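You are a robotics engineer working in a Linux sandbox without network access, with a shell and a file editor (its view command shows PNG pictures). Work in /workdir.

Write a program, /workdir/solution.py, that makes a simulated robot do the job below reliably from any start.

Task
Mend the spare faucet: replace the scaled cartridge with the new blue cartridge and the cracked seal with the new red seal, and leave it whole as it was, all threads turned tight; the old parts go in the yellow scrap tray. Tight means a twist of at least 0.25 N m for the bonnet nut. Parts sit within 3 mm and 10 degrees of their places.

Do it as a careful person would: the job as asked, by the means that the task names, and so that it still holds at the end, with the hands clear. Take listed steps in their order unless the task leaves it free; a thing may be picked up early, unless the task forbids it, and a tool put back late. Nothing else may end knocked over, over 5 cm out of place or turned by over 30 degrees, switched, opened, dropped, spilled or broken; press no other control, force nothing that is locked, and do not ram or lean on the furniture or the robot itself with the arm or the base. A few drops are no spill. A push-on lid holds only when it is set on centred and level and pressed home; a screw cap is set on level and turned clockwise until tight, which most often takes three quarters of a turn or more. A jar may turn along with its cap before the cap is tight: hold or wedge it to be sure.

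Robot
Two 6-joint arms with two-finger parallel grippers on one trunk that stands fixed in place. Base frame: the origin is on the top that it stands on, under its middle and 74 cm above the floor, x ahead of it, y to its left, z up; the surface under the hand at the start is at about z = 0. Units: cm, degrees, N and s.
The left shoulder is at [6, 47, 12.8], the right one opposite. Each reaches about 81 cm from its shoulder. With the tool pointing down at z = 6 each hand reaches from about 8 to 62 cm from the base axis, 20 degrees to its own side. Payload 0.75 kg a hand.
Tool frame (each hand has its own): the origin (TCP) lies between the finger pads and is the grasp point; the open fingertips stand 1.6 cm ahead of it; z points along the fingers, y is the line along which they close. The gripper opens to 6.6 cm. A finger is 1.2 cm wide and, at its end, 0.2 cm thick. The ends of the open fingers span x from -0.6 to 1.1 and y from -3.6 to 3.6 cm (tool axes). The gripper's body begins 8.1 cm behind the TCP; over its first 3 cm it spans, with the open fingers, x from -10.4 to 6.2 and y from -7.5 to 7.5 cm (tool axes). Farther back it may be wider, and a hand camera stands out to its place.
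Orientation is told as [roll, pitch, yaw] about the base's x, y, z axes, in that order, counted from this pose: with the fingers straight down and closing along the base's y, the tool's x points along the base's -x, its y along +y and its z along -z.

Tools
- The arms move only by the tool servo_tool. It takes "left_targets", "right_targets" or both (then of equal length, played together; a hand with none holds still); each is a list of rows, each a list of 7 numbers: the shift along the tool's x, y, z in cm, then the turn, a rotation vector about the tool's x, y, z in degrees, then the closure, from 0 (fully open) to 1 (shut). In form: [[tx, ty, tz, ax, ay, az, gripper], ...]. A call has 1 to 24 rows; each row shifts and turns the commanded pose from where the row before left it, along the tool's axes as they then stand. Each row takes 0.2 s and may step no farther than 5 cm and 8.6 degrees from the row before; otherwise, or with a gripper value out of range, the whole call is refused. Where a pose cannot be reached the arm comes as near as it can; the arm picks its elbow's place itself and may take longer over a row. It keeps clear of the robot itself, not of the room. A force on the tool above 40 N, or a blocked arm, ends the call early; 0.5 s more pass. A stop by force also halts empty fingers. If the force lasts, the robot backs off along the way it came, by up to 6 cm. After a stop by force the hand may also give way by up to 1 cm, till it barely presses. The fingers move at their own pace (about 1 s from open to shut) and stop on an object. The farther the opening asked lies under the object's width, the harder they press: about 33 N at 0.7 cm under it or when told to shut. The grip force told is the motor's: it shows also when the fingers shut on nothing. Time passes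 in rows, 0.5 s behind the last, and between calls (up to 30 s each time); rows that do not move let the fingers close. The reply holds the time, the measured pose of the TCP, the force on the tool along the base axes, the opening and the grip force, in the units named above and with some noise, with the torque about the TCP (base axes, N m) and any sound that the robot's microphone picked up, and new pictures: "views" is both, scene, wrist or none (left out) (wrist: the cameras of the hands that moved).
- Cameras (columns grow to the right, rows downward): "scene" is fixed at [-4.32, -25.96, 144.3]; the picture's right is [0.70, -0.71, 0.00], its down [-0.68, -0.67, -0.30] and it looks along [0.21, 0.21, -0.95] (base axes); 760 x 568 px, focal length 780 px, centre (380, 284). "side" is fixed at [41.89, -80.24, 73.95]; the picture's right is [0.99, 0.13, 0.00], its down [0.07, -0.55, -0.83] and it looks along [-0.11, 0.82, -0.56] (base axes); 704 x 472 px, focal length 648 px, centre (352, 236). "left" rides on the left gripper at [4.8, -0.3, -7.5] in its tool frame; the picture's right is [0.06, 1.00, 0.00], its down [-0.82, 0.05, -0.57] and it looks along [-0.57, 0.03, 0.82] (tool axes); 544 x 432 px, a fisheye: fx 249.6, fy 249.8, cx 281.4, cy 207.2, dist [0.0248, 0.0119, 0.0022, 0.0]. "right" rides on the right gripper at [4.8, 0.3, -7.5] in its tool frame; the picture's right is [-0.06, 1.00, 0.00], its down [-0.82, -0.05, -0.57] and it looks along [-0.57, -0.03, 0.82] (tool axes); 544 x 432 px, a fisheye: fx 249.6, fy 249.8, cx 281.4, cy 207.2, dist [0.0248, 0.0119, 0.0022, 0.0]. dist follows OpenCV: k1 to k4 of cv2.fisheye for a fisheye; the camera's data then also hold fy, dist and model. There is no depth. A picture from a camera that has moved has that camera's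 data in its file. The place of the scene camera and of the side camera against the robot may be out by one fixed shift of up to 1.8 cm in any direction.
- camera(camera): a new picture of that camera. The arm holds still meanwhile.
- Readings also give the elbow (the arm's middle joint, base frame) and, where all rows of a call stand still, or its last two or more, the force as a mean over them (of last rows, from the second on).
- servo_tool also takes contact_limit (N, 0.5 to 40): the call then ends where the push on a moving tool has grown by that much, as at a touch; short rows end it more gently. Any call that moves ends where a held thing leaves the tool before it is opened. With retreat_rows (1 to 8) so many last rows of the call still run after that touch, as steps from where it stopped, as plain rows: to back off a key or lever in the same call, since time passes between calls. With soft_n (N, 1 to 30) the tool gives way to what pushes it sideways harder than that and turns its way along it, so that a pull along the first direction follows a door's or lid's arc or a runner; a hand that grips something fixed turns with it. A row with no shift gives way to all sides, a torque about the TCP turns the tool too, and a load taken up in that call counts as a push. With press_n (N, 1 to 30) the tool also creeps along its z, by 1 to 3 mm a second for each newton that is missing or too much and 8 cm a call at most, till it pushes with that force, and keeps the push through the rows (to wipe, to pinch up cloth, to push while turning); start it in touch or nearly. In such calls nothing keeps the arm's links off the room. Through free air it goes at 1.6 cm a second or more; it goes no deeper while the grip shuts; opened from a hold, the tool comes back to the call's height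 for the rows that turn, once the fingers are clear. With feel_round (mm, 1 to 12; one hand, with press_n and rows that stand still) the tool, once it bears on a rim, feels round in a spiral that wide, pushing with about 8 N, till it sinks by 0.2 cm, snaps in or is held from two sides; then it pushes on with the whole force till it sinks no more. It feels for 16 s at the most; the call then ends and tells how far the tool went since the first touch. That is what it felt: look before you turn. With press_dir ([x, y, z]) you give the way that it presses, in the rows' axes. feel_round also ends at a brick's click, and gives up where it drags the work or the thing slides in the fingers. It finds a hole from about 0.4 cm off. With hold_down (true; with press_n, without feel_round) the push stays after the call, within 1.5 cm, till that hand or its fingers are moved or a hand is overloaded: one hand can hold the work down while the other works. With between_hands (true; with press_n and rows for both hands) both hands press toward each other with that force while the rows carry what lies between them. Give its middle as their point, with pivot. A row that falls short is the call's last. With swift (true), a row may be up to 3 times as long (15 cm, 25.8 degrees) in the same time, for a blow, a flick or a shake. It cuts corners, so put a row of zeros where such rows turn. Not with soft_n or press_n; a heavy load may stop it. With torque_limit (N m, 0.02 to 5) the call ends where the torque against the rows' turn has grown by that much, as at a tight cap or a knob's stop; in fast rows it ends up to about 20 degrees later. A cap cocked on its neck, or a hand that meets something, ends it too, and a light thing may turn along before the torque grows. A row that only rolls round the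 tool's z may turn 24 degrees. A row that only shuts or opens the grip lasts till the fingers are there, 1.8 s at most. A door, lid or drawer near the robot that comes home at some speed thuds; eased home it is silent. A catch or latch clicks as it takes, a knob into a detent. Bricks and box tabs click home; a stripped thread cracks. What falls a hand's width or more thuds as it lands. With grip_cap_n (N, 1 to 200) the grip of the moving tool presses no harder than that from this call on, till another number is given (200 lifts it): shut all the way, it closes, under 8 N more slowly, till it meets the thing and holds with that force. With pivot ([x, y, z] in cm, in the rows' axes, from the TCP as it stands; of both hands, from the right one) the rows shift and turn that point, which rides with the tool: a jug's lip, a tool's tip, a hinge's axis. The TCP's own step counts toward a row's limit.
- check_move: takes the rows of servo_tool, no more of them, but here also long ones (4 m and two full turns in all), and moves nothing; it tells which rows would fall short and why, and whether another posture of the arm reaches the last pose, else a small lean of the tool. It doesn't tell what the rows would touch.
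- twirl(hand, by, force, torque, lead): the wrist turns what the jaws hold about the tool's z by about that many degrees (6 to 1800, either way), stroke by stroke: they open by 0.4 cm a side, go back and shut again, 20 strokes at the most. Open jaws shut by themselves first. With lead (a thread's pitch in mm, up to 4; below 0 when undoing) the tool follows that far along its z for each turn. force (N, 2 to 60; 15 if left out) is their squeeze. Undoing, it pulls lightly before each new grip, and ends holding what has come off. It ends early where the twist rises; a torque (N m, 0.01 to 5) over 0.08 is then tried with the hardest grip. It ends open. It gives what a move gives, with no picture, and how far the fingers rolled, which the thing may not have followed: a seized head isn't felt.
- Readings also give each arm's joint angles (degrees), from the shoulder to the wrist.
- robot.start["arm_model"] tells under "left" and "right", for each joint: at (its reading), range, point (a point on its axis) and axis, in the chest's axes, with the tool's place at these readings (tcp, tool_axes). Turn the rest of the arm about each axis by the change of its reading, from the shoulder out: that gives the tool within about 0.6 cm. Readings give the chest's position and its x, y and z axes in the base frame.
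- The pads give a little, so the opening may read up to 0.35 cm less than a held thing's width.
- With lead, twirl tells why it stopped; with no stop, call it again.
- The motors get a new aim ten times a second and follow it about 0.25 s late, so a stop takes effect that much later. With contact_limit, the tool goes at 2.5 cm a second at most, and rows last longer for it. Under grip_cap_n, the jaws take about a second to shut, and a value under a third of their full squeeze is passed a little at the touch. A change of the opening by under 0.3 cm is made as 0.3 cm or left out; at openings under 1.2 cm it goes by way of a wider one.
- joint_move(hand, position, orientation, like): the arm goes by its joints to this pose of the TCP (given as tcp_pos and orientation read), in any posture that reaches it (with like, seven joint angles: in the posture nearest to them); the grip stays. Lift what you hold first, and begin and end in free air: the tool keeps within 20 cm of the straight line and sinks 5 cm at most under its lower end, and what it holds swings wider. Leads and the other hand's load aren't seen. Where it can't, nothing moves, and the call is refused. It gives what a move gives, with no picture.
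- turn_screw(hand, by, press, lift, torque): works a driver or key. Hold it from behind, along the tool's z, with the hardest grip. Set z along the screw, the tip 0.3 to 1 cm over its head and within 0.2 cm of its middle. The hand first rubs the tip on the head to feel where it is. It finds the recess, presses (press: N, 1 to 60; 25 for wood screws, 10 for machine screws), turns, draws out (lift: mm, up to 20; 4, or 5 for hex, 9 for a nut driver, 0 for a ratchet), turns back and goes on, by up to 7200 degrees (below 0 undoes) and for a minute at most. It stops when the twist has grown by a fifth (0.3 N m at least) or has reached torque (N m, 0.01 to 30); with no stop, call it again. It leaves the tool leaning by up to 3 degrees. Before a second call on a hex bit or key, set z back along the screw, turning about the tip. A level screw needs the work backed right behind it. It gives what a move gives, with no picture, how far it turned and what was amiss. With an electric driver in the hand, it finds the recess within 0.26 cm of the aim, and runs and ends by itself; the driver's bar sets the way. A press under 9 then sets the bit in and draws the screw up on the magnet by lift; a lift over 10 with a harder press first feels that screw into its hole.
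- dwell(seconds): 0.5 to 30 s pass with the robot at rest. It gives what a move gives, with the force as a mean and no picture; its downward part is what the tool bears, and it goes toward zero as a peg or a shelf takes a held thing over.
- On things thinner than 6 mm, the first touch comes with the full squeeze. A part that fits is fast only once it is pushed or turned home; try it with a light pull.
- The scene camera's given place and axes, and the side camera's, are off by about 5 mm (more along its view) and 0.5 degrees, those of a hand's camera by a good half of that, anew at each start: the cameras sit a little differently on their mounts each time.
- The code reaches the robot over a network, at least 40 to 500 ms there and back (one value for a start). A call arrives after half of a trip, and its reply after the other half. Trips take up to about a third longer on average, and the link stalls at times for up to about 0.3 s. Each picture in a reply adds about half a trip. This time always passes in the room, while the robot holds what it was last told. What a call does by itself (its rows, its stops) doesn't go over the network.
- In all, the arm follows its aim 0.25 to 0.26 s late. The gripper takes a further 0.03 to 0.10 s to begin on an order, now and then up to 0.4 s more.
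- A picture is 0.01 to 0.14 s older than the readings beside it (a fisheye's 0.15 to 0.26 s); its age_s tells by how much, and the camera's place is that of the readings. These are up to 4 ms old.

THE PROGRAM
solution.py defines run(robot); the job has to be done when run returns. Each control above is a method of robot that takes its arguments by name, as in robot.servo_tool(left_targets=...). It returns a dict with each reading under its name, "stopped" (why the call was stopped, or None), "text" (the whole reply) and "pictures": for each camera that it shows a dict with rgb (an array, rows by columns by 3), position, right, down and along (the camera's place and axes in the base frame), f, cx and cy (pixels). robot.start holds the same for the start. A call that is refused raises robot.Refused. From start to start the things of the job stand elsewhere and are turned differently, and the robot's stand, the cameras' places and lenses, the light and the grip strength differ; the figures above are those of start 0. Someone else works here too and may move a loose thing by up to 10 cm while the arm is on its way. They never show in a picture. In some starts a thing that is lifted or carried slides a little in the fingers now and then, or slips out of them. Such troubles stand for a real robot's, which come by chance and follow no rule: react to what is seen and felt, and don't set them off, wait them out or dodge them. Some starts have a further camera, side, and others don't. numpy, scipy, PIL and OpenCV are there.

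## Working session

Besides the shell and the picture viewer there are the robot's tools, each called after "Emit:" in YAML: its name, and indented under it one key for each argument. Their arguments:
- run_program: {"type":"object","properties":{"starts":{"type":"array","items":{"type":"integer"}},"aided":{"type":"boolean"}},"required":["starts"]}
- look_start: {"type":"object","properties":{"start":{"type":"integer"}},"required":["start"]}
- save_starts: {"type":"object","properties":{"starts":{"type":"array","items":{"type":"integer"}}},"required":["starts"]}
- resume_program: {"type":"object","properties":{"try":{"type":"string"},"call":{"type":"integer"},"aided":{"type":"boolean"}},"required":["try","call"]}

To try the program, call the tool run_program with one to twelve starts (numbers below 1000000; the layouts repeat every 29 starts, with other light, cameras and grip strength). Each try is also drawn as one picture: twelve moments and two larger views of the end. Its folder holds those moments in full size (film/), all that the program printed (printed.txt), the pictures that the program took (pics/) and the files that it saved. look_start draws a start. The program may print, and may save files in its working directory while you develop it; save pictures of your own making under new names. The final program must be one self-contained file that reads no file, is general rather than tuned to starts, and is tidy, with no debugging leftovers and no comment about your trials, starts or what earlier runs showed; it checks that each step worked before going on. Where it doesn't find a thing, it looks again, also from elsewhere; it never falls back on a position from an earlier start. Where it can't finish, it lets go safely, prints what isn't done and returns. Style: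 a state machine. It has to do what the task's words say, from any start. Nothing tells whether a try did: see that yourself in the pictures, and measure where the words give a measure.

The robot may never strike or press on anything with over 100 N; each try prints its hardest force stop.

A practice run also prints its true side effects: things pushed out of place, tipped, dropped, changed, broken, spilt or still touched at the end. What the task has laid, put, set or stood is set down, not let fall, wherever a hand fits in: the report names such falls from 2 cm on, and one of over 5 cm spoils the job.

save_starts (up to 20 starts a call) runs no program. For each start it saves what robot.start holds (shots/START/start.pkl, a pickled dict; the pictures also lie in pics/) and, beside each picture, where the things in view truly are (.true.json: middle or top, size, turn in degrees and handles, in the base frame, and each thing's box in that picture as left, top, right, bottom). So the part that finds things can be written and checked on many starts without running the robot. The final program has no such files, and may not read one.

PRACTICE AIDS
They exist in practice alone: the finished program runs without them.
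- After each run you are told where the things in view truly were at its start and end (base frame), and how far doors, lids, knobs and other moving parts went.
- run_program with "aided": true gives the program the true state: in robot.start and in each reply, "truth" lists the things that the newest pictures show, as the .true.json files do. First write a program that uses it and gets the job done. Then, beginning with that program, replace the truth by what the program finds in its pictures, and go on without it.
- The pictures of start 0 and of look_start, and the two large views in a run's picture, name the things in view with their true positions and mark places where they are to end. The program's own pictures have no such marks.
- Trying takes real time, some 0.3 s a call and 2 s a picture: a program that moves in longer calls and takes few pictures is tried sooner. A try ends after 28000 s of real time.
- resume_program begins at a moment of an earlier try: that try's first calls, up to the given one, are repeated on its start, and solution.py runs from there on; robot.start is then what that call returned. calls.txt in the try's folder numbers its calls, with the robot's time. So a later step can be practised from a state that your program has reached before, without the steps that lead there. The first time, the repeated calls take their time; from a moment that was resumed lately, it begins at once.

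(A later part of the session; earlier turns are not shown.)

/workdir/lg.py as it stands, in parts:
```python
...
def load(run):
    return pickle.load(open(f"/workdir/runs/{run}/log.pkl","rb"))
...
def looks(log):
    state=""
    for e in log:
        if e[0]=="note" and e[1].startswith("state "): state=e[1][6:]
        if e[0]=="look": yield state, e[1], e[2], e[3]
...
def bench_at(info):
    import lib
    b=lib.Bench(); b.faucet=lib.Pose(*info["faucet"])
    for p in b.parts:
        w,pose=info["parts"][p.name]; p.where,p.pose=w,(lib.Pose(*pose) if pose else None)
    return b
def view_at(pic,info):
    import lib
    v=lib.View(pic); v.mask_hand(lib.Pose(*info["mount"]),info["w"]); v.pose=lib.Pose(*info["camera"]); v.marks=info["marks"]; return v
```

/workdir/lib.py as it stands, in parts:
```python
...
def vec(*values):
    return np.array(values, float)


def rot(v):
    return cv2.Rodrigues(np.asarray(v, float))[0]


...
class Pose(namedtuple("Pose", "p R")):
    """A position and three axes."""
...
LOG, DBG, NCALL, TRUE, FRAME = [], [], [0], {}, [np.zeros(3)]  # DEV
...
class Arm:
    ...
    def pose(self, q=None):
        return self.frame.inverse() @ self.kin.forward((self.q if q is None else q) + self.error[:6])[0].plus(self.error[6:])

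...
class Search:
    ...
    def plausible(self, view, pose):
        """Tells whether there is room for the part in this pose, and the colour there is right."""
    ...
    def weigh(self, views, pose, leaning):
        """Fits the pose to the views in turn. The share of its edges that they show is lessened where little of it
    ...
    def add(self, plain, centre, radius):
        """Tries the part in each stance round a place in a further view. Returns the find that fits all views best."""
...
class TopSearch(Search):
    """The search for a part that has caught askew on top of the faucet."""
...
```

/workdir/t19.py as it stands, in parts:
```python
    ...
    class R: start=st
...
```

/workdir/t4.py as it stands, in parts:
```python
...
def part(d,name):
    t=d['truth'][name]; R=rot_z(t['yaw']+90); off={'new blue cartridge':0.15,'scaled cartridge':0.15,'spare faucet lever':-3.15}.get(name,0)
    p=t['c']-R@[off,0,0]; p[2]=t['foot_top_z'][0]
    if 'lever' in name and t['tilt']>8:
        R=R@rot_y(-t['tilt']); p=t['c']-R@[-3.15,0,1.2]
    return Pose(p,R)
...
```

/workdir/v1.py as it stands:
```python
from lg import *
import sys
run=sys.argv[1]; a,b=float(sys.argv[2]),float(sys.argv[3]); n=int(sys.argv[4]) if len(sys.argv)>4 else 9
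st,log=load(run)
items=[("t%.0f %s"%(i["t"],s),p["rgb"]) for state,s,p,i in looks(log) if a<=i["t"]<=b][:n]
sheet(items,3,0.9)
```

View /workdir/pics/m.png

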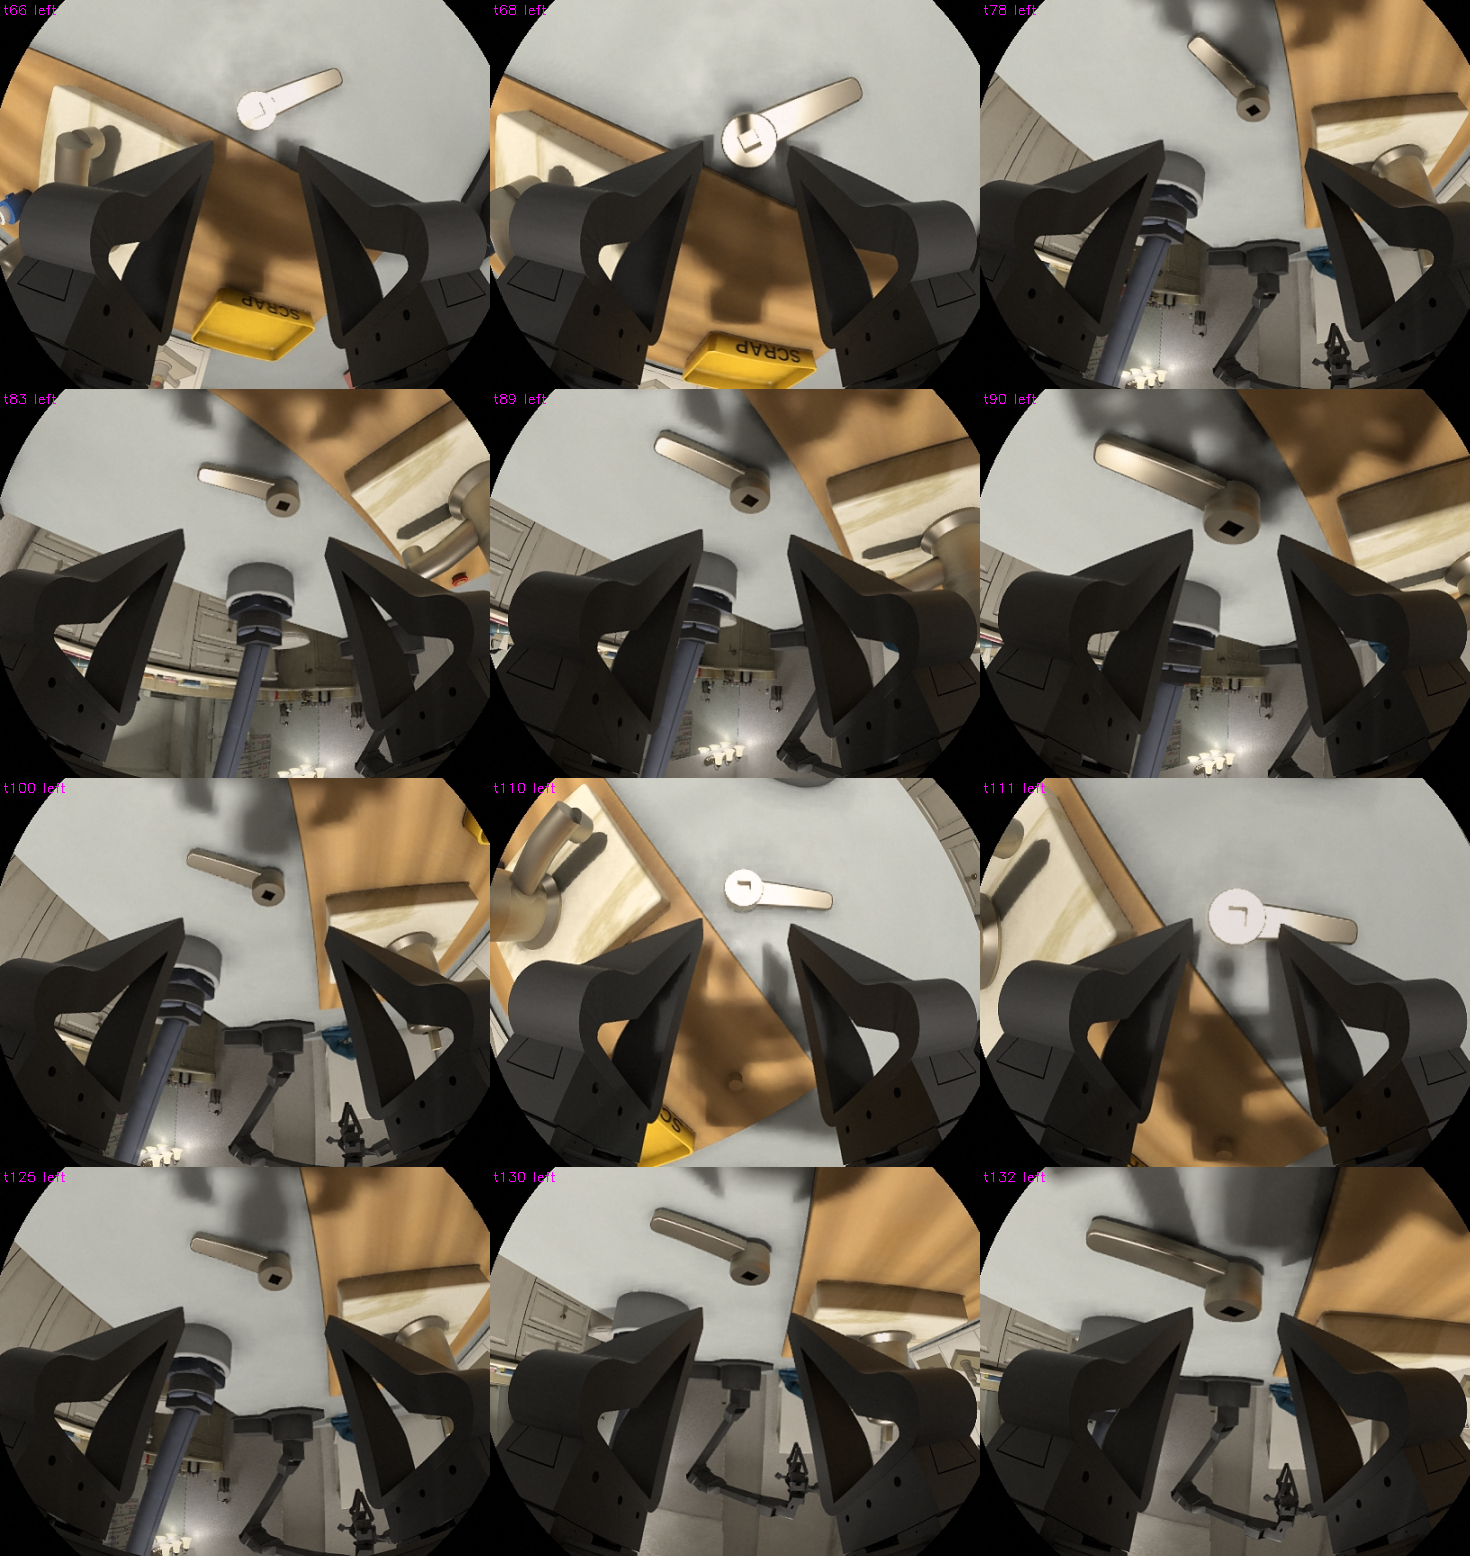

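```bash
cd /workdir; awk '/FELL/{on=1} on' runs/021_start341/dbg.txt | grep -v "marks\|check \|mount\|settle" | cut -c1-170 | grep -n "FELL\|TROUBLE\|SEARCH\|== " | head -60
```

```text
1:FELL ('lever', 'lever_on', 'long', 0.9) [-1.69  3.75 19.15] 0.0
2:TROUBLE lever_on the lever slipped from the hand
4:== find lever t 517.7 #319 l [-1.7   3.76 19.16] h0 l19 w 4.14 F [-0.9, 2.6, -0.4] -0.04
8:  SEARCH lever 4 1 0.21 [-6.38  2.28  6.16] 34/125 1 T [-1.35 18.46  0.2 ] 177/90
10:  SEARCH lever 4 1 0.29 [-3.01  2.24 14.42] 3/44 1 T [-1.35 18.46  0.2 ] 177/90
12:  SEARCH lever 4 2 0.19 [ 2.78 -2.17 16.89] 73/43 True T [-1.35 18.46  0.2 ] 177/90
14:  SEARCH lever 18 1 0.39 [14.9   9.41  2.57] -84/138 1 T [-1.35 18.46  0.2 ] 177/90
16:  SEARCH lever 4 1 0.48 [16.57 11.98  1.83] -81/75 1 T [-1.35 18.46  0.2 ] 177/90
18:  SEARCH lever 4 2 0.45 [16.67 10.37  1.61] -132/75 True T [-1.35 18.46  0.2 ] 177/90
20:  SEARCH lever 4 3 0.34 [16.54 11.56  1.49] -112/82 1 T [-1.35 18.46  0.2 ] 177/90
22:  SEARCH lever 18 1 0.24 [-5.77  2.67  5.27] -175/146 1 T [-1.35 18.46  0.2 ] 177/90
24:  SEARCH lever 18 1 0.50 [15.21 14.63  3.54] 85/55 1 T [-1.35 18.46  0.2 ] 177/90
26:  SEARCH lever 4 1 0.41 [12.76 15.24  3.13] -50/80 1 T [-1.35 18.46  0.2 ] 177/90
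28:  SEARCH lever 4 2 0.27 [16.22 14.43  1.17] -172/90 0 T [-1.35 18.46  0.2 ] 177/90
30:  SEARCH lever 18 1 0.41 [ 1.32 18.12  3.17] 85/145 1 T [-1.35 18.46  0.2 ] 177/90
32:  SEARCH lever 4 1 0.54 [ 1.93 17.7   2.11] -181/90 0 T [-1.35 18.46  0.2 ] 177/90
34:  SEARCH lever 4 2 0.48 [ 1.8  17.8   2.03] -180/90 0 T [-1.35 18.46  0.2 ] 177/90
36:  SEARCH lever 4 3 0.54 [ 1.94 17.66  2.  ] -181/90 0 T [-1.35 18.46  0.2 ] 177/90
37:TROUBLE lever_on the left hand cannot get at the lever
39:== find lever t 316.3 #351 r [ -5.46 -42.27  26.01] h0 l1 w 4.44 F [4.5, 2.5, 4.0] 0.03
41:  SEARCH lever 4 1 0.42 [ 1.88 17.55  2.24] -157/86 1 T [-1.35 18.46  0.2 ] 177/90
43:  SEARCH lever 4 2 0.38 [ 1.95 17.7   2.16] -181/90 0 T [-1.35 18.46  0.2 ] 177/90
45:  SEARCH lever 4 3 0.41 [ 1.94 17.61  2.19] -166/88 1 T [-1.35 18.46  0.2 ] 177/90
46:TROUBLE lever_on the right hand cannot get at the lever
48:== find lever t 637.5 #358 l [-4.89 41.85 26.06] h0 l0 w 6.6 F [0.8, -1.6, -3.7] -0.03
50:  SEARCH lever 4 1 0.55 [ 1.95 17.72  2.1 ] -180/90 0 T [-1.35 18.46  0.2 ] 177/90
52:  SEARCH lever 4 2 0.52 [ 1.83 17.8   2.  ] -179/90 0 T [-1.35 18.46  0.2 ] 177/90
53:TROUBLE lever_on the left hand cannot get at the lever
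55:== find lever t 666.9 #363 r [ -5.46 -42.47  25.76] h0 l2 w 6.6 F [4.4, 1.5, 3.1] -0.05
57:  SEARCH lever 4 1 0.37 [ 1.93 17.74  2.1 ] -181/90 0 T [-1.35 18.46  0.2 ] 177/90
59:  SEARCH lever 4 2 0.38 [ 1.93 17.77  2.08] -180/90 0 T [-1.35 18.46  0.2 ] 177/90
61:  SEARCH lever 4 3 0.42 [ 1.99 17.74  2.05] -181/90 0 T [-1.35 18.46  0.2 ] 177/90
62:TROUBLE lever_on the right hand cannot get at the lever
64:== find lever t 681.2 #370 l [-4.51 41.97 25.93] h0 l0 w 6.6 F [0.4, 0.1, -4.5] 0.01
66:  SEARCH lever 4 1 0.55 [ 1.96 17.72  2.08] -182/90 0 T [-1.35 18.46  0.2 ] 177/90
68:  SEARCH lever 4 2 0.50 [ 1.84 17.71  2.03] -181/90 0 T [-1.35 18.46  0.2 ] 177/90
69:TROUBLE lever_on the left hand cannot get at the lever
71:== find lever t 708.4 #375 r [ -5.64 -42.4   25.61] h0 l2 w 6.6 F [3.8, 0.8, 2.7] -0.04
73:  SEARCH lever 4 1 0.38 [ 1.95 17.74  2.13] -181/90 0 T [-1.35 18.46  0.2 ] 177/90
75:  SEARCH lever 4 2 0.39 [ 1.95 17.78  2.1 ] -184/90 0 T [-1.35 18.46  0.2 ] 177/90
77:  SEARCH lever 4 3 0.41 [ 1.98 17.76  2.05] -184/90 0 T [-1.35 18.46  0.2 ] 177/90
78:TROUBLE lever_on the right hand cannot get at the lever
80:== find lever t 723.4 #382 l [-4.48 41.86 25.9 ] h0 l1 w 6.6 F [0.3, 0.0, -5.3] 0.02
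82:  SEARCH lever 4 1 0.54 [ 1.96 17.73  2.08] -182/90 0 T [-1.35 18.46  0.2 ] 177/90
84:  SEARCH lever 4 2 0.50 [ 1.85 17.72  2.01] -181/90 0 T [-1.35 18.46  0.2 ] 177/90
85:TROUBLE lever_on the left hand cannot get at the lever
87:== find lever t 749.7 #387 r [ -5.69 -42.34  25.85] h0 l2 w 6.6 F [4.4, 1.7, 3.0] -0.05
89:  SEARCH lever 4 1 0.39 [ 1.93 17.76  2.13] -180/90 0 T [-1.35 18.46  0.2 ] 177/90
91:  SEARCH lever 4 2 0.41 [ 1.91 17.78  2.1 ] -179/90 0 T [-1.35 18.46  0.2 ] 177/90
93:  SEARCH lever 4 3 0.42 [ 1.98 17.79  2.05] -182/90 0 T [-1.35 18.46  0.2 ] 177/90
94:TROUBLE lever_on the right hand cannot get at the lever
96:== find lever t 764.2 #394 l [-4.8  41.88 26.06] h0 l1 w 6.6 F [-0.4, -0.9, -4.2] 0.03
98:  SEARCH lever 4 1 0.58 [ 1.95 17.72  2.08] -183/90 0 T [-1.35 18.46  0.2 ] 177/90
100:  SEARCH lever 4 2 0.50 [ 1.86 17.68  2.01] -182/90 0 T [-1.35 18.46  0.2 ] 177/90
102:  SEARCH lever 4 3 0.56 [ 1.96 17.7   2.03] -181/90 0 T [-1.35 18.46  0.2 ] 177/90
103:TROUBLE lever_on the left hand cannot get at the lever
```

```bash
cd /workdir; python3 v1.py 021_start341 595 660 6; cat lg.py | sed -n 1,80p
```

```text
"""loader for the new log format"""
import pickle, numpy as np, sys
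np.set_printoptions(precision=2, suppress=True, linewidth=220)
def load(run):
    return pickle.load(open(f"/workdir/runs/{run}/log.pkl","rb"))
def section(log, name, nth=1):
    out, on, k = [], False, 0
    for e in log:
        if e[0]=="note" and e[1].startswith("state "):
            on = False
            if e[1]=="state "+name:
                k += 1; on = (k==nth or nth==0)
        if on: out.append(e)
    return out
def looks(log):
    state=""
    for e in log:
        if e[0]=="note" and e[1].startswith("state "): state=e[1][6:]
        if e[0]=="look": yield state, e[1], e[2], e[3]
def sheet(items, cols=3, scale=1.0, name="pics/m.png"):
    import cv2
    ims=[]
    for tag,rgb in items:
        im=cv2.resize(np.ascontiguousarray(np.asarray(rgb,np.uint8)[...,::-1]),None,fx=scale,fy=scale,interpolation=cv2.INTER_AREA if scale<1 else cv2.INTER_CUBIC)
        cv2.putText(im,tag,(3,14),0,0.45,(255,0,255),1); ims.append(im)
    while len(ims)%cols: ims.append(np.zeros_like(ims[0]))
    cv2.imwrite("/workdir/"+name,np.vstack([np.hstack(ims[k:k+cols]) for k in range(0,len(ims),cols)]))
def bench_at(info):
    import lib
    b=lib.Bench(); b.faucet=lib.Pose(*info["faucet"])
    for p in b.parts:
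        w,pose=info["parts"][p.name]; p.where,p.pose=w,(lib.Pose(*pose) if pose else None)
    return b
def view_at(pic,info):
    import lib
    v=lib.View(pic); v.mask_hand(lib.Pose(*info["mount"]),info["w"]); v.pose=lib.Pose(*info["camera"]); v.marks=info["marks"]; return v
```

View /workdir/pics/m.png

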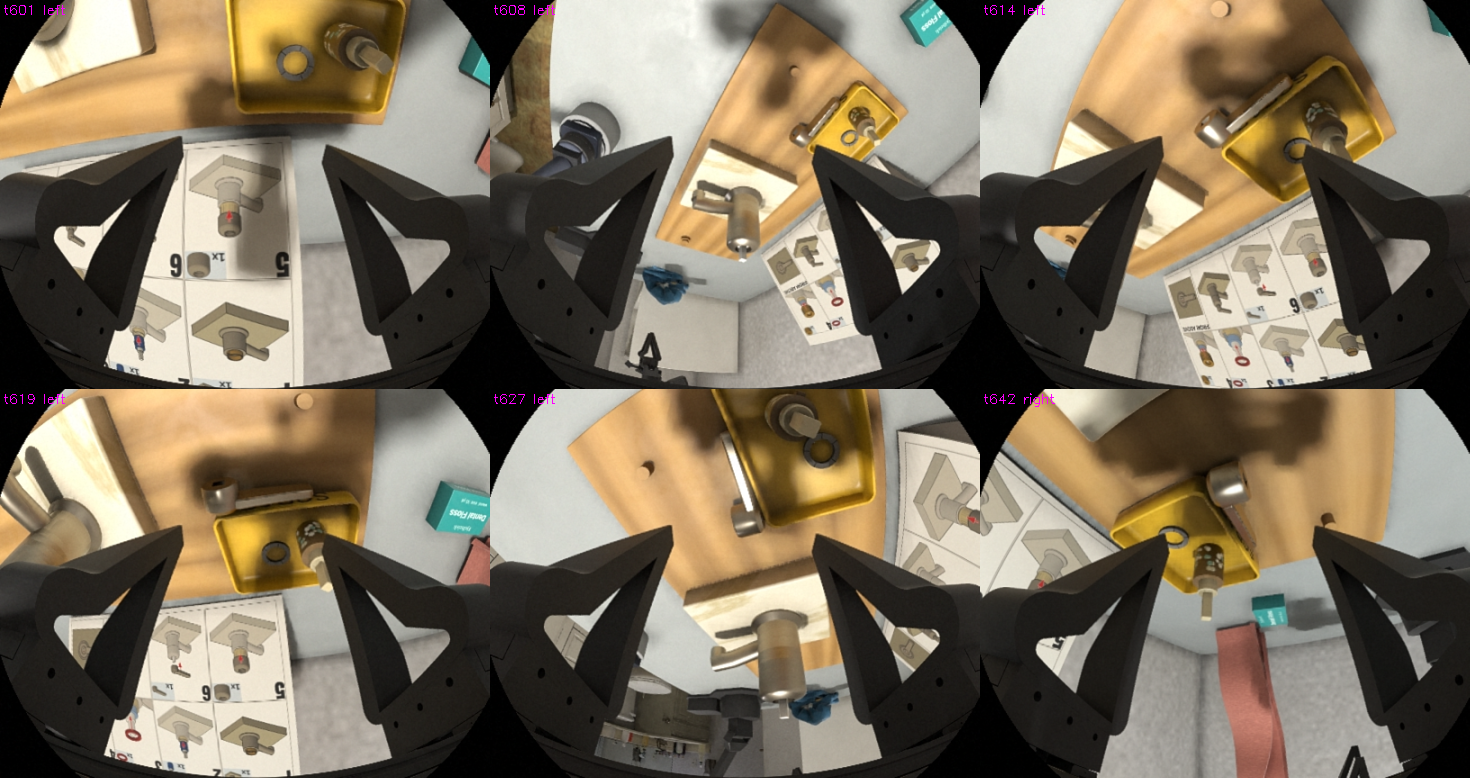

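```bash
cd /workdir; awk '/FELL/{on=1} on' runs/021_start344/dbg.txt | grep -v "marks\|check \|mount\|settle" | cut -c1-170 | grep "FELL\|TROUBLE\|SEARCH\|== \|gauge" | head -40; cat t48.py
```

```text
FELL ('dome', 'dome_off', 'away', 1.2) [ 0.06  1.1  21.7 ] 0.0
TROUBLE dome_off the dome slipped from the hand
== find dome t 42.4 #26 l [ 0.16  1.07 21.76] h-53 l21 w 6.6 F [5.2, -6.5, 1.4] -0.01
  gauge dome 0.30 [-0.05  0.29 10.95] tilt 5.2 T [ 0.   1.3 11. ] 0/32
  SEARCH dome 4 1 0.00 [-0.03  1.2  22.24] 0/0 False T [ 0.   1.3 11. ] 0/32
  SEARCH dome 4 1 0.28 [-0.85  1.46 15.57] -106/37 1 T [ 0.   1.3 11. ] 0/32
  SEARCH dome 4 2 0.17 [-1.1   1.96 16.16] 11/18 True T [ 0.   1.3 11. ] 0/32
  SEARCH dome 18 1 0.28 [-1.32 -5.2   5.68] -1/0 0 T [ 0.   1.3 11. ] 0/32
  SEARCH dome 18 1 0.29 [ 5.14 -2.1   7.07] -205/59 1 T [ 0.   1.3 11. ] 0/32
  SEARCH dome 18 1 0.21 [ 6.97 17.04  3.87] -49/90 0 T [ 0.   1.3 11. ] 0/32
  SEARCH dome 18 1 0.14 [-15.18  23.37   2.22] 1/180 0 T [ 0.   1.3 11. ] 0/32
  SEARCH dome 18 1 0.25 [-1.62 42.54  2.67] -96/90 0 T [ 0.   1.3 11. ] 0/32
  SEARCH dome 18 1 0.47 [ 5.63 43.59  2.61] -10/90 0 T [ 0.   1.3 11. ] 0/32
  SEARCH dome 4 1 0.42 [ 5.48 43.68  2.65] -9/90 0 T [ 0.   1.3 11. ] 0/32
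  SEARCH dome 4 2 0.38 [ 5.65 43.46  2.67] -8/90 0 T [ 0.   1.3 11. ] 0/32
  SEARCH dome 4 3 0.37 [ 5.47 40.43  2.42] 81/90 0 T [ 0.   1.3 11. ] 0/32
TROUBLE dome_off the dome is not where it was
== find dome t 93.8 #54 l [ 4.39 33.07  8.32] h81 l53 w 6.6 F [-5.4, 4.9, 1.5] -0.1
  SEARCH dome 4 1 0.49 [ 5.18 40.56  2.63] 82/90 0 T [ 0.   1.3 11. ] 0/32
  SEARCH dome 4 2 0.38 [ 5.32 40.12  2.59] 81/90 0 T [ 0.   1.3 11. ] 0/32
  SEARCH dome 4 3 0.32 [ 5.47 40.7   2.48] 81/90 0 T [ 0.   1.3 11. ] 0/32
  SEARCH dome 18 1 0.34 [14.27 47.77  2.64] -255/90 0 T [ 0.   1.3 11. ] 0/32
  SEARCH dome 4 1 0.14 [15.78 47.49  2.  ] -4/0 0 T [ 0.   1.3 11. ] 0/32
  SEARCH dome 18 1 0.26 [ 5.21 40.59  2.22] 1/180 0 T [ 0.   1.3 11. ] 0/32
  SEARCH dome 18 1 0.22 [ 0.77 18.49  3.51] -207/90 0 T [ 0.   1.3 11. ] 0/32
  SEARCH dome 18 1 0.18 [-14.88  23.19   2.65] -12/90 0 T [ 0.   1.3 11. ] 0/32
  SEARCH dome 18 1 0.17 [-0.5  43.48  2.  ] -1/0 0 T [ 0.   1.3 11. ] 0/32
  SEARCH dome 18 1 0.22 [ 5.71 43.81  2.64] -16/90 0 T [ 0.   1.3 11. ] 0/32
  SEARCH dome 18 1 0.20 [-8.46  6.35  6.31] -74/90 0 T [ 0.   1.3 11. ] 0/32
  SEARCH dome 18 1 0.43 [-0.49 -7.16  6.59] -32/29 1 T [ 0.   1.3 11. ] 0/32
  SEARCH dome 4 1 0.16 [-2.23 -5.37  6.49] 79/104 1 T [ 0.   1.3 11. ] 0/32
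  SEARCH dome 18 1 0.32 [  5.28 -22.4    3.52] 18/90 0 T [ 0.   1.3 11. ] 0/32
  SEARCH dome 4 1 0.30 [  4.89 -21.43   3.51] 19/90 0 T [ 0.   1.3 11. ] 0/32
  SEARCH dome 4 2 0.27 [  5.16 -22.18   3.51] 24/90 0 T [ 0.   1.3 11. ] 0/32
TROUBLE dome_off the left hand does not find the dome
== find dome t 3.4 #88 r [ -9.27 -46.69  25.99] h0 l1 w 6.6 F [4.3, 2.2, 4.5] -0.03
  SEARCH dome 18 1 0.16 [  4.9  -22.79   2.88] -1/0 0 T [ 0.   1.3 11. ] 0/32
  SEARCH dome 18 1 0.20 [ -5.22 -22.71   3.99] 78/41 1 T [ 0.   1.3 11. ] 0/32
  SEARCH dome 18 1 0.26 [ -5.73 -26.36   2.84] 2/0 0 T [ 0.   1.3 11. ] 0/32
  SEARCH dome 18 1 0.28 [  5.31 -23.15   3.53] -10/90 0 T [ 0.   1.3 11. ] 0/32
from lg import *
import lib, time
from lib import *
st,log=load('020_start326'); ls=[(p,i) for s,sd,p,i in looks(log) if 480<i['t']<500 and sd=='left']
print([round(i['t']) for p,i in ls])
for order in ([0,1,2],[2,4,0],[4,2],[1,4]):
    b=bench_at(ls[0][1]); part=b.dome; part.where=None; S=TopSearch(b,part)
    lib.TRUE.update(ls[0][1]['truth'])
    for k in order:
        t0=time.process_time(); f=S.add(view_at(*ls[k]),np.zeros(3),4)
        print(k,f.pose.R[:,2],'cpu %.1f'%(time.process_time()-t0))
print(ls[0][1]['truth']['faucet dome'])
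# false positives: the same search where nothing is perched
for run,t0,t1,name in (('020_start341',578,600,'lever'),('020_start340',226,240,'old_cartridge')):
    st,log=load(run); ls=[(p,i) for s,sd,p,i in looks(log) if t0<i['t']<t1 and sd=='left']
    b=bench_at(ls[0][1]); part=getattr(b,name); part.where=None; S=TopSearch(b,part); lib.TRUE.update(ls[0][1]['truth'])
    for p,i in ls[:3]:
        t=time.process_time(); S.add(view_at(p,i),np.zeros(3),4); print('cpu %.1f'%(time.process_time()-t))
```

```bash
cd /workdir; python3 v1.py 021_start344 43 94 15
```

```text
(no output)
```

View /workdir/pics/m.png

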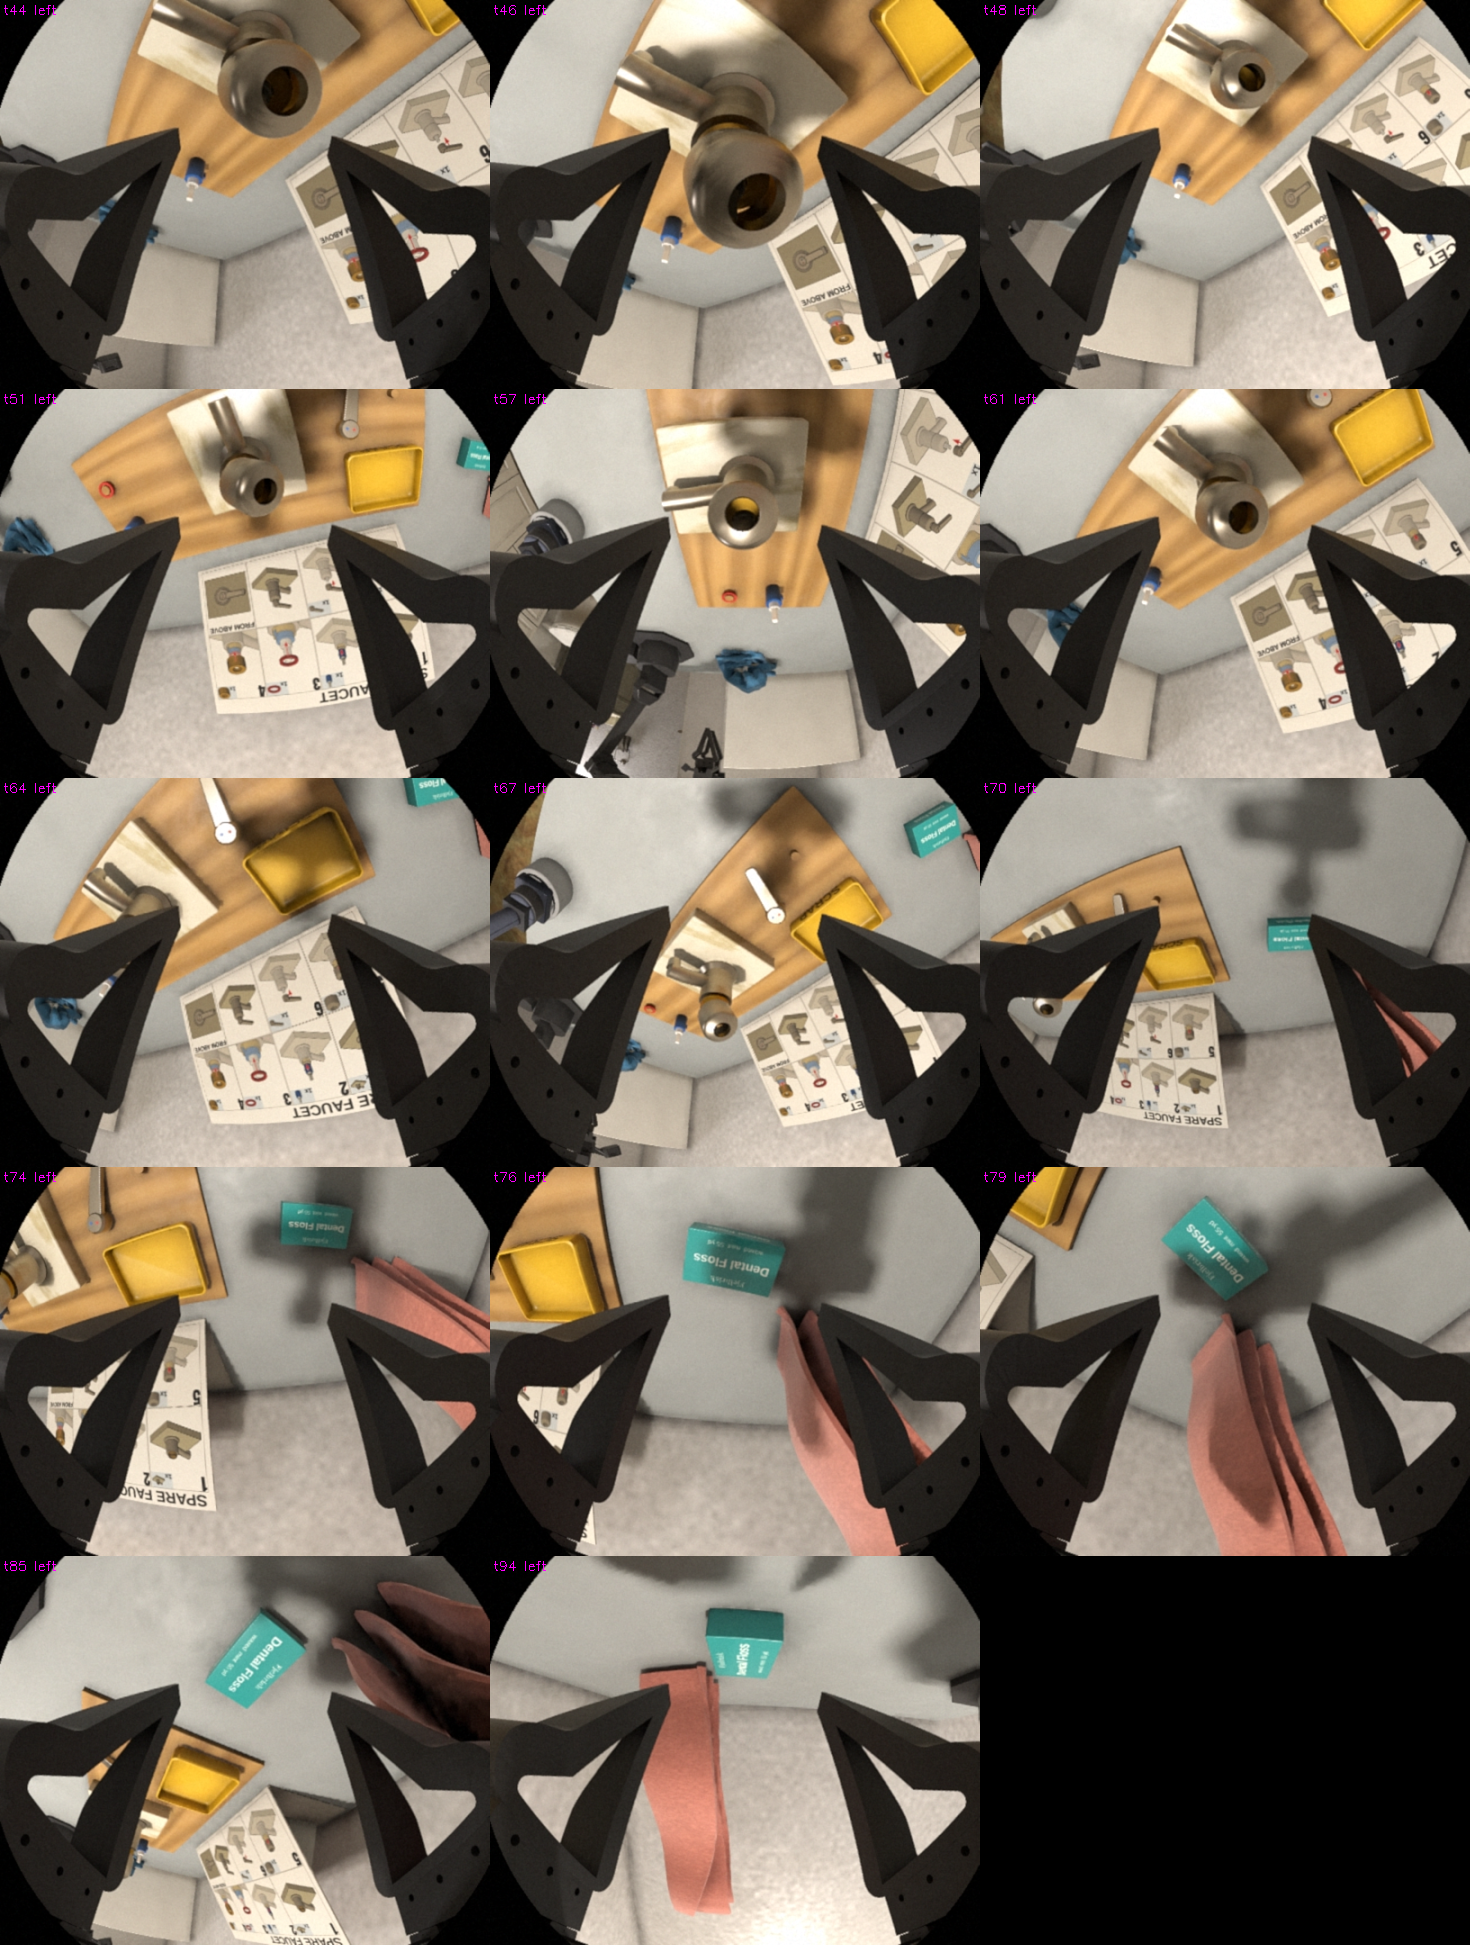

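```bash
cd /workdir; cat src/b_solids.py | sed -n 1,158p; cat > t52.py <<'EOF'
from lg import *
import lib, time
from lib import *
st,log=load('021_start344'); ls=[(p,i) for s,sd,p,i in looks(log) if 43<i['t']<62 and sd=='left']
print([round(i['t']) for p,i in ls])
print(ls[0][1]['truth']['faucet dome'])
for order in ([0,2,3],[2,3],[0,1,4]):
    b=bench_at(ls[0][1]); part=b.dome; part.where=None; S=TopSearch(b,part)
    lib.TRUE.update(ls[0][1]['truth'])
    for k in order:
        t0=time.process_time(); f=S.add(view_at(*ls[k]),np.zeros(3),4)
        print(k,f.share,f.pose.p,f.pose.R[:,2],'cpu %.1f'%(time.process_time()-t0))
    for tilt in (25,32,40):
      for z in (12.6,13.0):
        g=Pose(vec(0,0.2,z),rot(np.radians(-tilt)*vec(1,0,0)))
        f=S.weigh(S.views,g,True); print('true-ish',tilt,z,'%.2f'%f.share,f.pose.p,f.pose.R[:,2],[S.plausible(v,f.pose) for _,v in S.views])
EOF
OMP_NUM_THREADS=1 python3 t52.py | grep -v SEARCH
```

```text
# ---------------------------------------------------------------- solids and their edges

class Solid:
    """A rigid shape. Each row of `edges` is a point, its tangent, the normals of the two faces that meet
    there and 1 for a crease; `bulk` holds tests that tell which points lie inside."""

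    def __init__(self, edges=np.zeros((0, 13)), bulk=()):
        self.edges, self.bulk = edges, list(bulk)

    def __add__(self, other):
        return Solid(np.vstack([self.edges, other.edges]), self.bulk + other.bulk)

    def moved(self, pose):
        edges = self.edges.copy()
        edges[:, :12] = (edges[:, :12].reshape(-1, 3) @ pose.R.T).reshape(-1, 12)
        edges[:, :3] += pose.p
        return Solid(edges, [lambda X, test=test: test(pose.local(X)) for test in self.bulk])

    def hides(self, points, eye):
        ray = (eye - points)[:, None]
        X = points[:, None] + np.hstack([unit(ray) * (0.12 * 1.33 ** np.arange(12))[:, None], ray * np.linspace(0.2, 0.8, 10)[:, None]])
        return np.any([np.zeros(len(X), bool)] + [test(X).any(1) for test in self.bulk], 0)

    def outline(self, eye):
        """The rows of `edges` that show from `eye`."""
        ray = eye - self.edges[:, :3]
        one, other = (ray * self.edges[:, 6:9]).sum(1) > 0, (ray * self.edges[:, 9:12]).sum(1) > 0
        rows = self.edges[(one != other) | (one & (self.edges[:, 12] > 0))]
        return rows[~self.hides(rows[:, :3], eye)]


def turned(*profile, spacing=0.2, bore=0.0):
    """A solid about z, open below to the radius `bore`. The profile runs up the outside and in over the top:
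    (radius, height, crease)."""
    r, z, crease = np.array(profile, float).T
    faces = np.vstack([[0, -1], unit(np.c_[np.diff(z), -np.diff(r)])])
    angle = np.arange(48) * np.pi / 24

    def ring(radial, axial, by=0.0):
        return np.c_[radial * np.cos(angle + by), radial * np.sin(angle + by), np.full(48, axial)]

    rows = [np.c_[ring(bore, z[0]), ring(1, 0, np.pi / 2), ring(0, -1), ring(0, -1), np.ones(48)]] if bore else []
    for k in range(len(r) - 1):
        rim = np.c_[ring(r[k], z[k]), ring(1, 0, np.pi / 2), ring(*faces[k]), ring(*faces[k + 1]), np.full(48, crease[k])]
        rows.append(rim[::1 if r[k] > 1.15 else 2])
        count = round((z[k + 1] - z[k]) / spacing) if r[k + 1] > 0 else 0
        for t in (np.arange(count) + 0.5) / max(count, 1):
            rows.append(np.c_[ring(r[k] + t * (r[k + 1] - r[k]), z[k] + t * (z[k + 1] - z[k])),
                              ring(-faces[k + 1, 1], faces[k + 1, 0]), ring(*faces[k + 1], -np.pi / 48),
                              ring(*faces[k + 1], np.pi / 48), np.zeros(48)])
    top = z.argmax() + 1
    return Solid(np.vstack(rows), [lambda X: level_length(X) < np.interp(X[..., 2], z[:top], r[:top], 0, 0) - 0.04])


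def block(x0, x1, y0, y1, z0, z1, spacing=0.2):
    middle, half = vec(x0 + x1, y0 + y1, z0 + z1) / 2, vec(x1 - x0, y1 - y0, z1 - z0) / 2
    axes, rows = np.eye(3), []
    for k in range(3):
        count = max(round(2 * half[k] / spacing), 1)
        for t in (2 * np.arange(count) + 1) / count - 1:
            rows += [[*middle + half * (t * axes[k] + a + b), *axes[k], *a, *b, 1]
                     for a in (axes[k - 1], -axes[k - 1]) for b in (axes[k - 2], -axes[k - 2])]
    return Solid(np.array(rows), [lambda X: (np.abs(X - middle) < half - 0.04).all(-1)])


def narrowed(solid, share, taper=0.0):
    """The solid with this share of its width along y, and by `taper` more for each cm along x."""
    def scale(X):
        return 1 + (share - 1 + taper * X[..., :1]) * [0, 1, 0]

    edges = np.c_[solid.edges[:, :3] * scale(solid.edges), solid.edges[:, 3:]]
    return Solid(edges, [lambda X, test=test: test(X / np.maximum(scale(X), 0.1)) for test in solid.bulk])


def doubt_of(shift, turn, arm=np.zeros(3)):
    """The square root of a pose's covariance: it may be off by these cm and degrees, and it turns
    about a point from which `arm` leads to its origin."""
    root = np.diag(np.r_[shift, np.radians(turn)])
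    root[:3, 3:] = np.cross(root[3:, 3:], arm).T
    return root


def seen_edges(view, solid, pose, cover):
    """The solid's edge points that show in the view, one to a cell and counted from its origin, and their tangents."""
    rows = solid.outline(pose.local(view.pose.p))
    rows = rows[np.sort(np.unique(view.project(pose.place(rows[:, :3])) // view.cell @ [1, 1j], return_index=True)[1])]
    points = pose.place(rows[:, :3])
    clear = (sample(view.clear, view.project(points)) > 0.5) & ~cover.hides(points, view.pose.p)
    return points[clear] - pose.p, rows[clear, 3:6] @ pose.R.T


DRAWS = np.vstack([np.zeros(6), np.random.RandomState(0).randn(3000, 6)])


def doubled(along):
    """The grain of edges that run along these directions in a picture."""
    along = unit(along)
    return np.stack([along[..., 1] ** 2 - along[..., 0] ** 2, -2 * along[..., 0] * along[..., 1]], -1)


def sweep_solid(view, solid, stances, spots, count):
    """Roughly tries each stance at each spot; returns so many of the best poses."""
    grain, scores = cv2.GaussianBlur(view.grain, (0, 0), 130 / np.linalg.norm(view.pose.p - spots.mean(0))), []
    for stance in stances:
        rows = solid.outline(stance.local(view.pose.p - spots.mean(0)))
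        rows = rows[np.linspace(0, len(rows) - 1, 50).astype(int)]
        points = spots[:, None] + stance.place(rows[:, :3])
        uv = view.project(points)
        scores.append((sample(grain, uv) * doubled(view.project(points + 0.01 * rows[:, 3:6] @ stance.R.T) - uv)).sum((1, 2)))
    return [stances[k // len(spots)].plus(spots[k % len(spots)]) for k in np.argsort(-np.ravel(scores))[:count]]


def scan_solid(view, solid, pose, doubt, cover=Solid(), count=2000):
    """Tries poses within the doubt; returns the one whose edges best run along the picture's, and how well."""
    points, tangents = seen_edges(view, solid, pose, cover)
    if len(points) < 20:
        return pose, 0.0
    pick = np.linspace(0, len(points) - 1, min(len(points), 140)).astype(int)
    uv, slope = view.slope(pose.p + points[pick])
    across = doubled(np.einsum("nij,nj->ni", slope, tangents[pick]))
    slope = np.concatenate([slope, np.cross(points[pick, None], slope)], -1).reshape(-1, 6) @ doubt
    draws = 1.2 * DRAWS[:count]
    for narrow in (0.3, 0.1, 0.0):
        moved = uv + (draws @ slope.T).reshape(len(draws), -1, 2)
        score = np.einsum("knc,nc->k", sample(view.grain, moved), across) / (len(pick) + 10)
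        best = np.argsort(0.004 * (draws ** 2).sum(1) - score)[:count // 100]
        draws = (draws[best, None] + narrow * DRAWS[:30]).reshape(-1, 6)
    return pose.changed(doubt @ draws[0]), float(score[best[0]])


def fit_solid(view, solid, pose, doubt, cover=Solid(), start=None):
    """The pose near the given one at which the solid's edges fit best, and the share of them that is seen there."""
    given, prior = pose, np.linalg.inv(doubt @ doubt.T)
    pose = start or scan_solid(view, solid, pose, doubt, cover)[0]
    for reach in (3.5, 2.5, 1.8, 1.5):
        points, tangents = seen_edges(view, solid, pose, cover)
        if len(points) < 20:
            return given, 0.0
        uv, normal, gain = view.edge_frame(points + pose.p, tangents, np.cross(tangents, view.pose.p - pose.p))
        steps = np.arange(-reach - 1.5, reach + 1.6, 0.5)
        colour = profiles(view.crisp, uv, normal, steps)
        rise = np.linalg.norm(colour[:, 2:] - colour[:, :-2], axis=-1)
        left, here, right = rise[:, :-2], rise[:, 1:-1], rise[:, 2:]
        peaks = (here >= left) * (here > right) * here / (here + 3 * view.noise)
        best = np.arange(len(uv)), (peaks * np.exp(-0.5 * (steps[2:-2] / reach) ** 2)).argmax(1)
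        found = steps[2:-2][best[1]] + 0.25 * np.clip((right - left)[best] / ((2 * here - left - right)[best] + 1e-6), -1, 1)
        trust = np.clip(2.5 * peaks[best] - 0.6, 0, 1)
        J, change, step = np.c_[gain, np.cross(points, gain)], pose.change_from(given), np.zeros(6)
        for _ in range(4):
            miss = found - J @ step
            weight = 0.3 * trust / (1 + (miss / (0.6 * reach)) ** 2) ** 2
            step = np.linalg.solve(J.T @ (J * weight[:, None]) + prior, J.T @ (weight * found) - prior @ change)
        pose = pose.changed(step)
    return pose, float((trust * (np.abs(miss) < 0.8)).sum() / (len(miss) + 10))


[44, 46, 48, 51, 57, 61]
{'name': 'faucet dome', 'centre': [34.5, 6.3, 14.1], 'size': [5.2, 5.2, 4.2], 'yaw': -90.0, 'tilt': 32, 'foot_top_z': [11.0, 17.3], 'c': array([ 0. ,  1.3, 14.1]), 'new': True}
0 0.7642922520637512 [ 0.03  0.09 12.3 ] [0.01 0.54 0.84] cpu 0.5
2 0.6422357976436615 [-0.07 -0.   12.31] [0.02 0.55 0.83] cpu 3.4
3 0.590597403049469 [ 0.05  0.12 12.32] [0.02 0.53 0.85] cpu 5.3
true-ish 25 12.6 0.55 [ 0.06  0.12 12.32] [0.02 0.53 0.85] [True, True, True]
true-ish 25 13.0 0.59 [ 0.06  0.12 12.32] [0.02 0.53 0.85] [True, True, True]
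true-ish 32 12.6 0.56 [ 0.07  0.12 12.31] [0.02 0.53 0.85] [True, True, True]
true-ish 32 13.0 0.56 [ 0.08  0.13 12.29] [0.02 0.53 0.85] [True, True, True]
true-ish 40 12.6 0.56 [ 0.06  0.13 12.3 ] [0.02 0.53 0.85] [True, True, True]
true-ish 40 13.0 0.57 [ 0.06  0.12 12.31] [0.02 0.53 0.85] [True, True, True]
2 0.3329787373542786 [ 0.22  0.62 12.9 ] [-0.14  0.44  0.89] cpu 0.7
3 0.16599967777729036 [-2.47  0.22 16.25] [0.68 0.73 0.08] cpu 3.2
true-ish 25 12.6 0.25 [-0.05  0.14 12.45] [0.03 0.53 0.85] [True, True]
true-ish 25 13.0 0.00 [-0.22  0.15 12.69] [0.05 0.53 0.85] [False, False]
true-ish 32 12.6 0.50 [-0.01  0.13 12.41] [0.03 0.53 0.85] [True, True]
true-ish 32 13.0 0.00 [-0.2   0.15 12.68] [0.04 0.53 0.85] [False, False]
true-ish 40 12.6 0.47 [ 0.03  0.13 12.35] [0.02 0.53 0.85] [True, True]
true-ish 40 13.0 0.00 [-0.14  0.15 12.57] [0.04 0.53 0.85] [False, False]
0 0.7642922520637512 [ 0.03  0.09 12.3 ] [0.01 0.54 0.84] cpu 0.5
1 0.7264940857887268 [-0.    0.15 12.36] [0.01 0.53 0.85] cpu 3.2
4 0.6370288252830505 [ 0.02 -0.02 12.32] [-0.    0.56  0.83] cpu 5.4
true-ish 25 12.6 0.21 [ 0.02 -0.01 12.3 ] [-0.    0.55  0.83] [False, False, False]
true-ish 25 13.0 0.21 [ 0.03 -0.02 12.32] [-0.01  0.56  0.83] [False, False, False]
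true-ish 32 12.6 0.21 [ 0.03 -0.02 12.31] [-0.01  0.55  0.83] [False, False, False]
true-ish 32 13.0 0.47 [-0.01  0.03 12.28] [0.01 0.54 0.84] [False, False, False]
true-ish 40 12.6 0.21 [ 0.01 -0.01 12.31] [-0.    0.55  0.83] [False, False, False]
true-ish 40 13.0 0.21 [-0.01  0.   12.28] [0.   0.54 0.84] [False, False, False]
```

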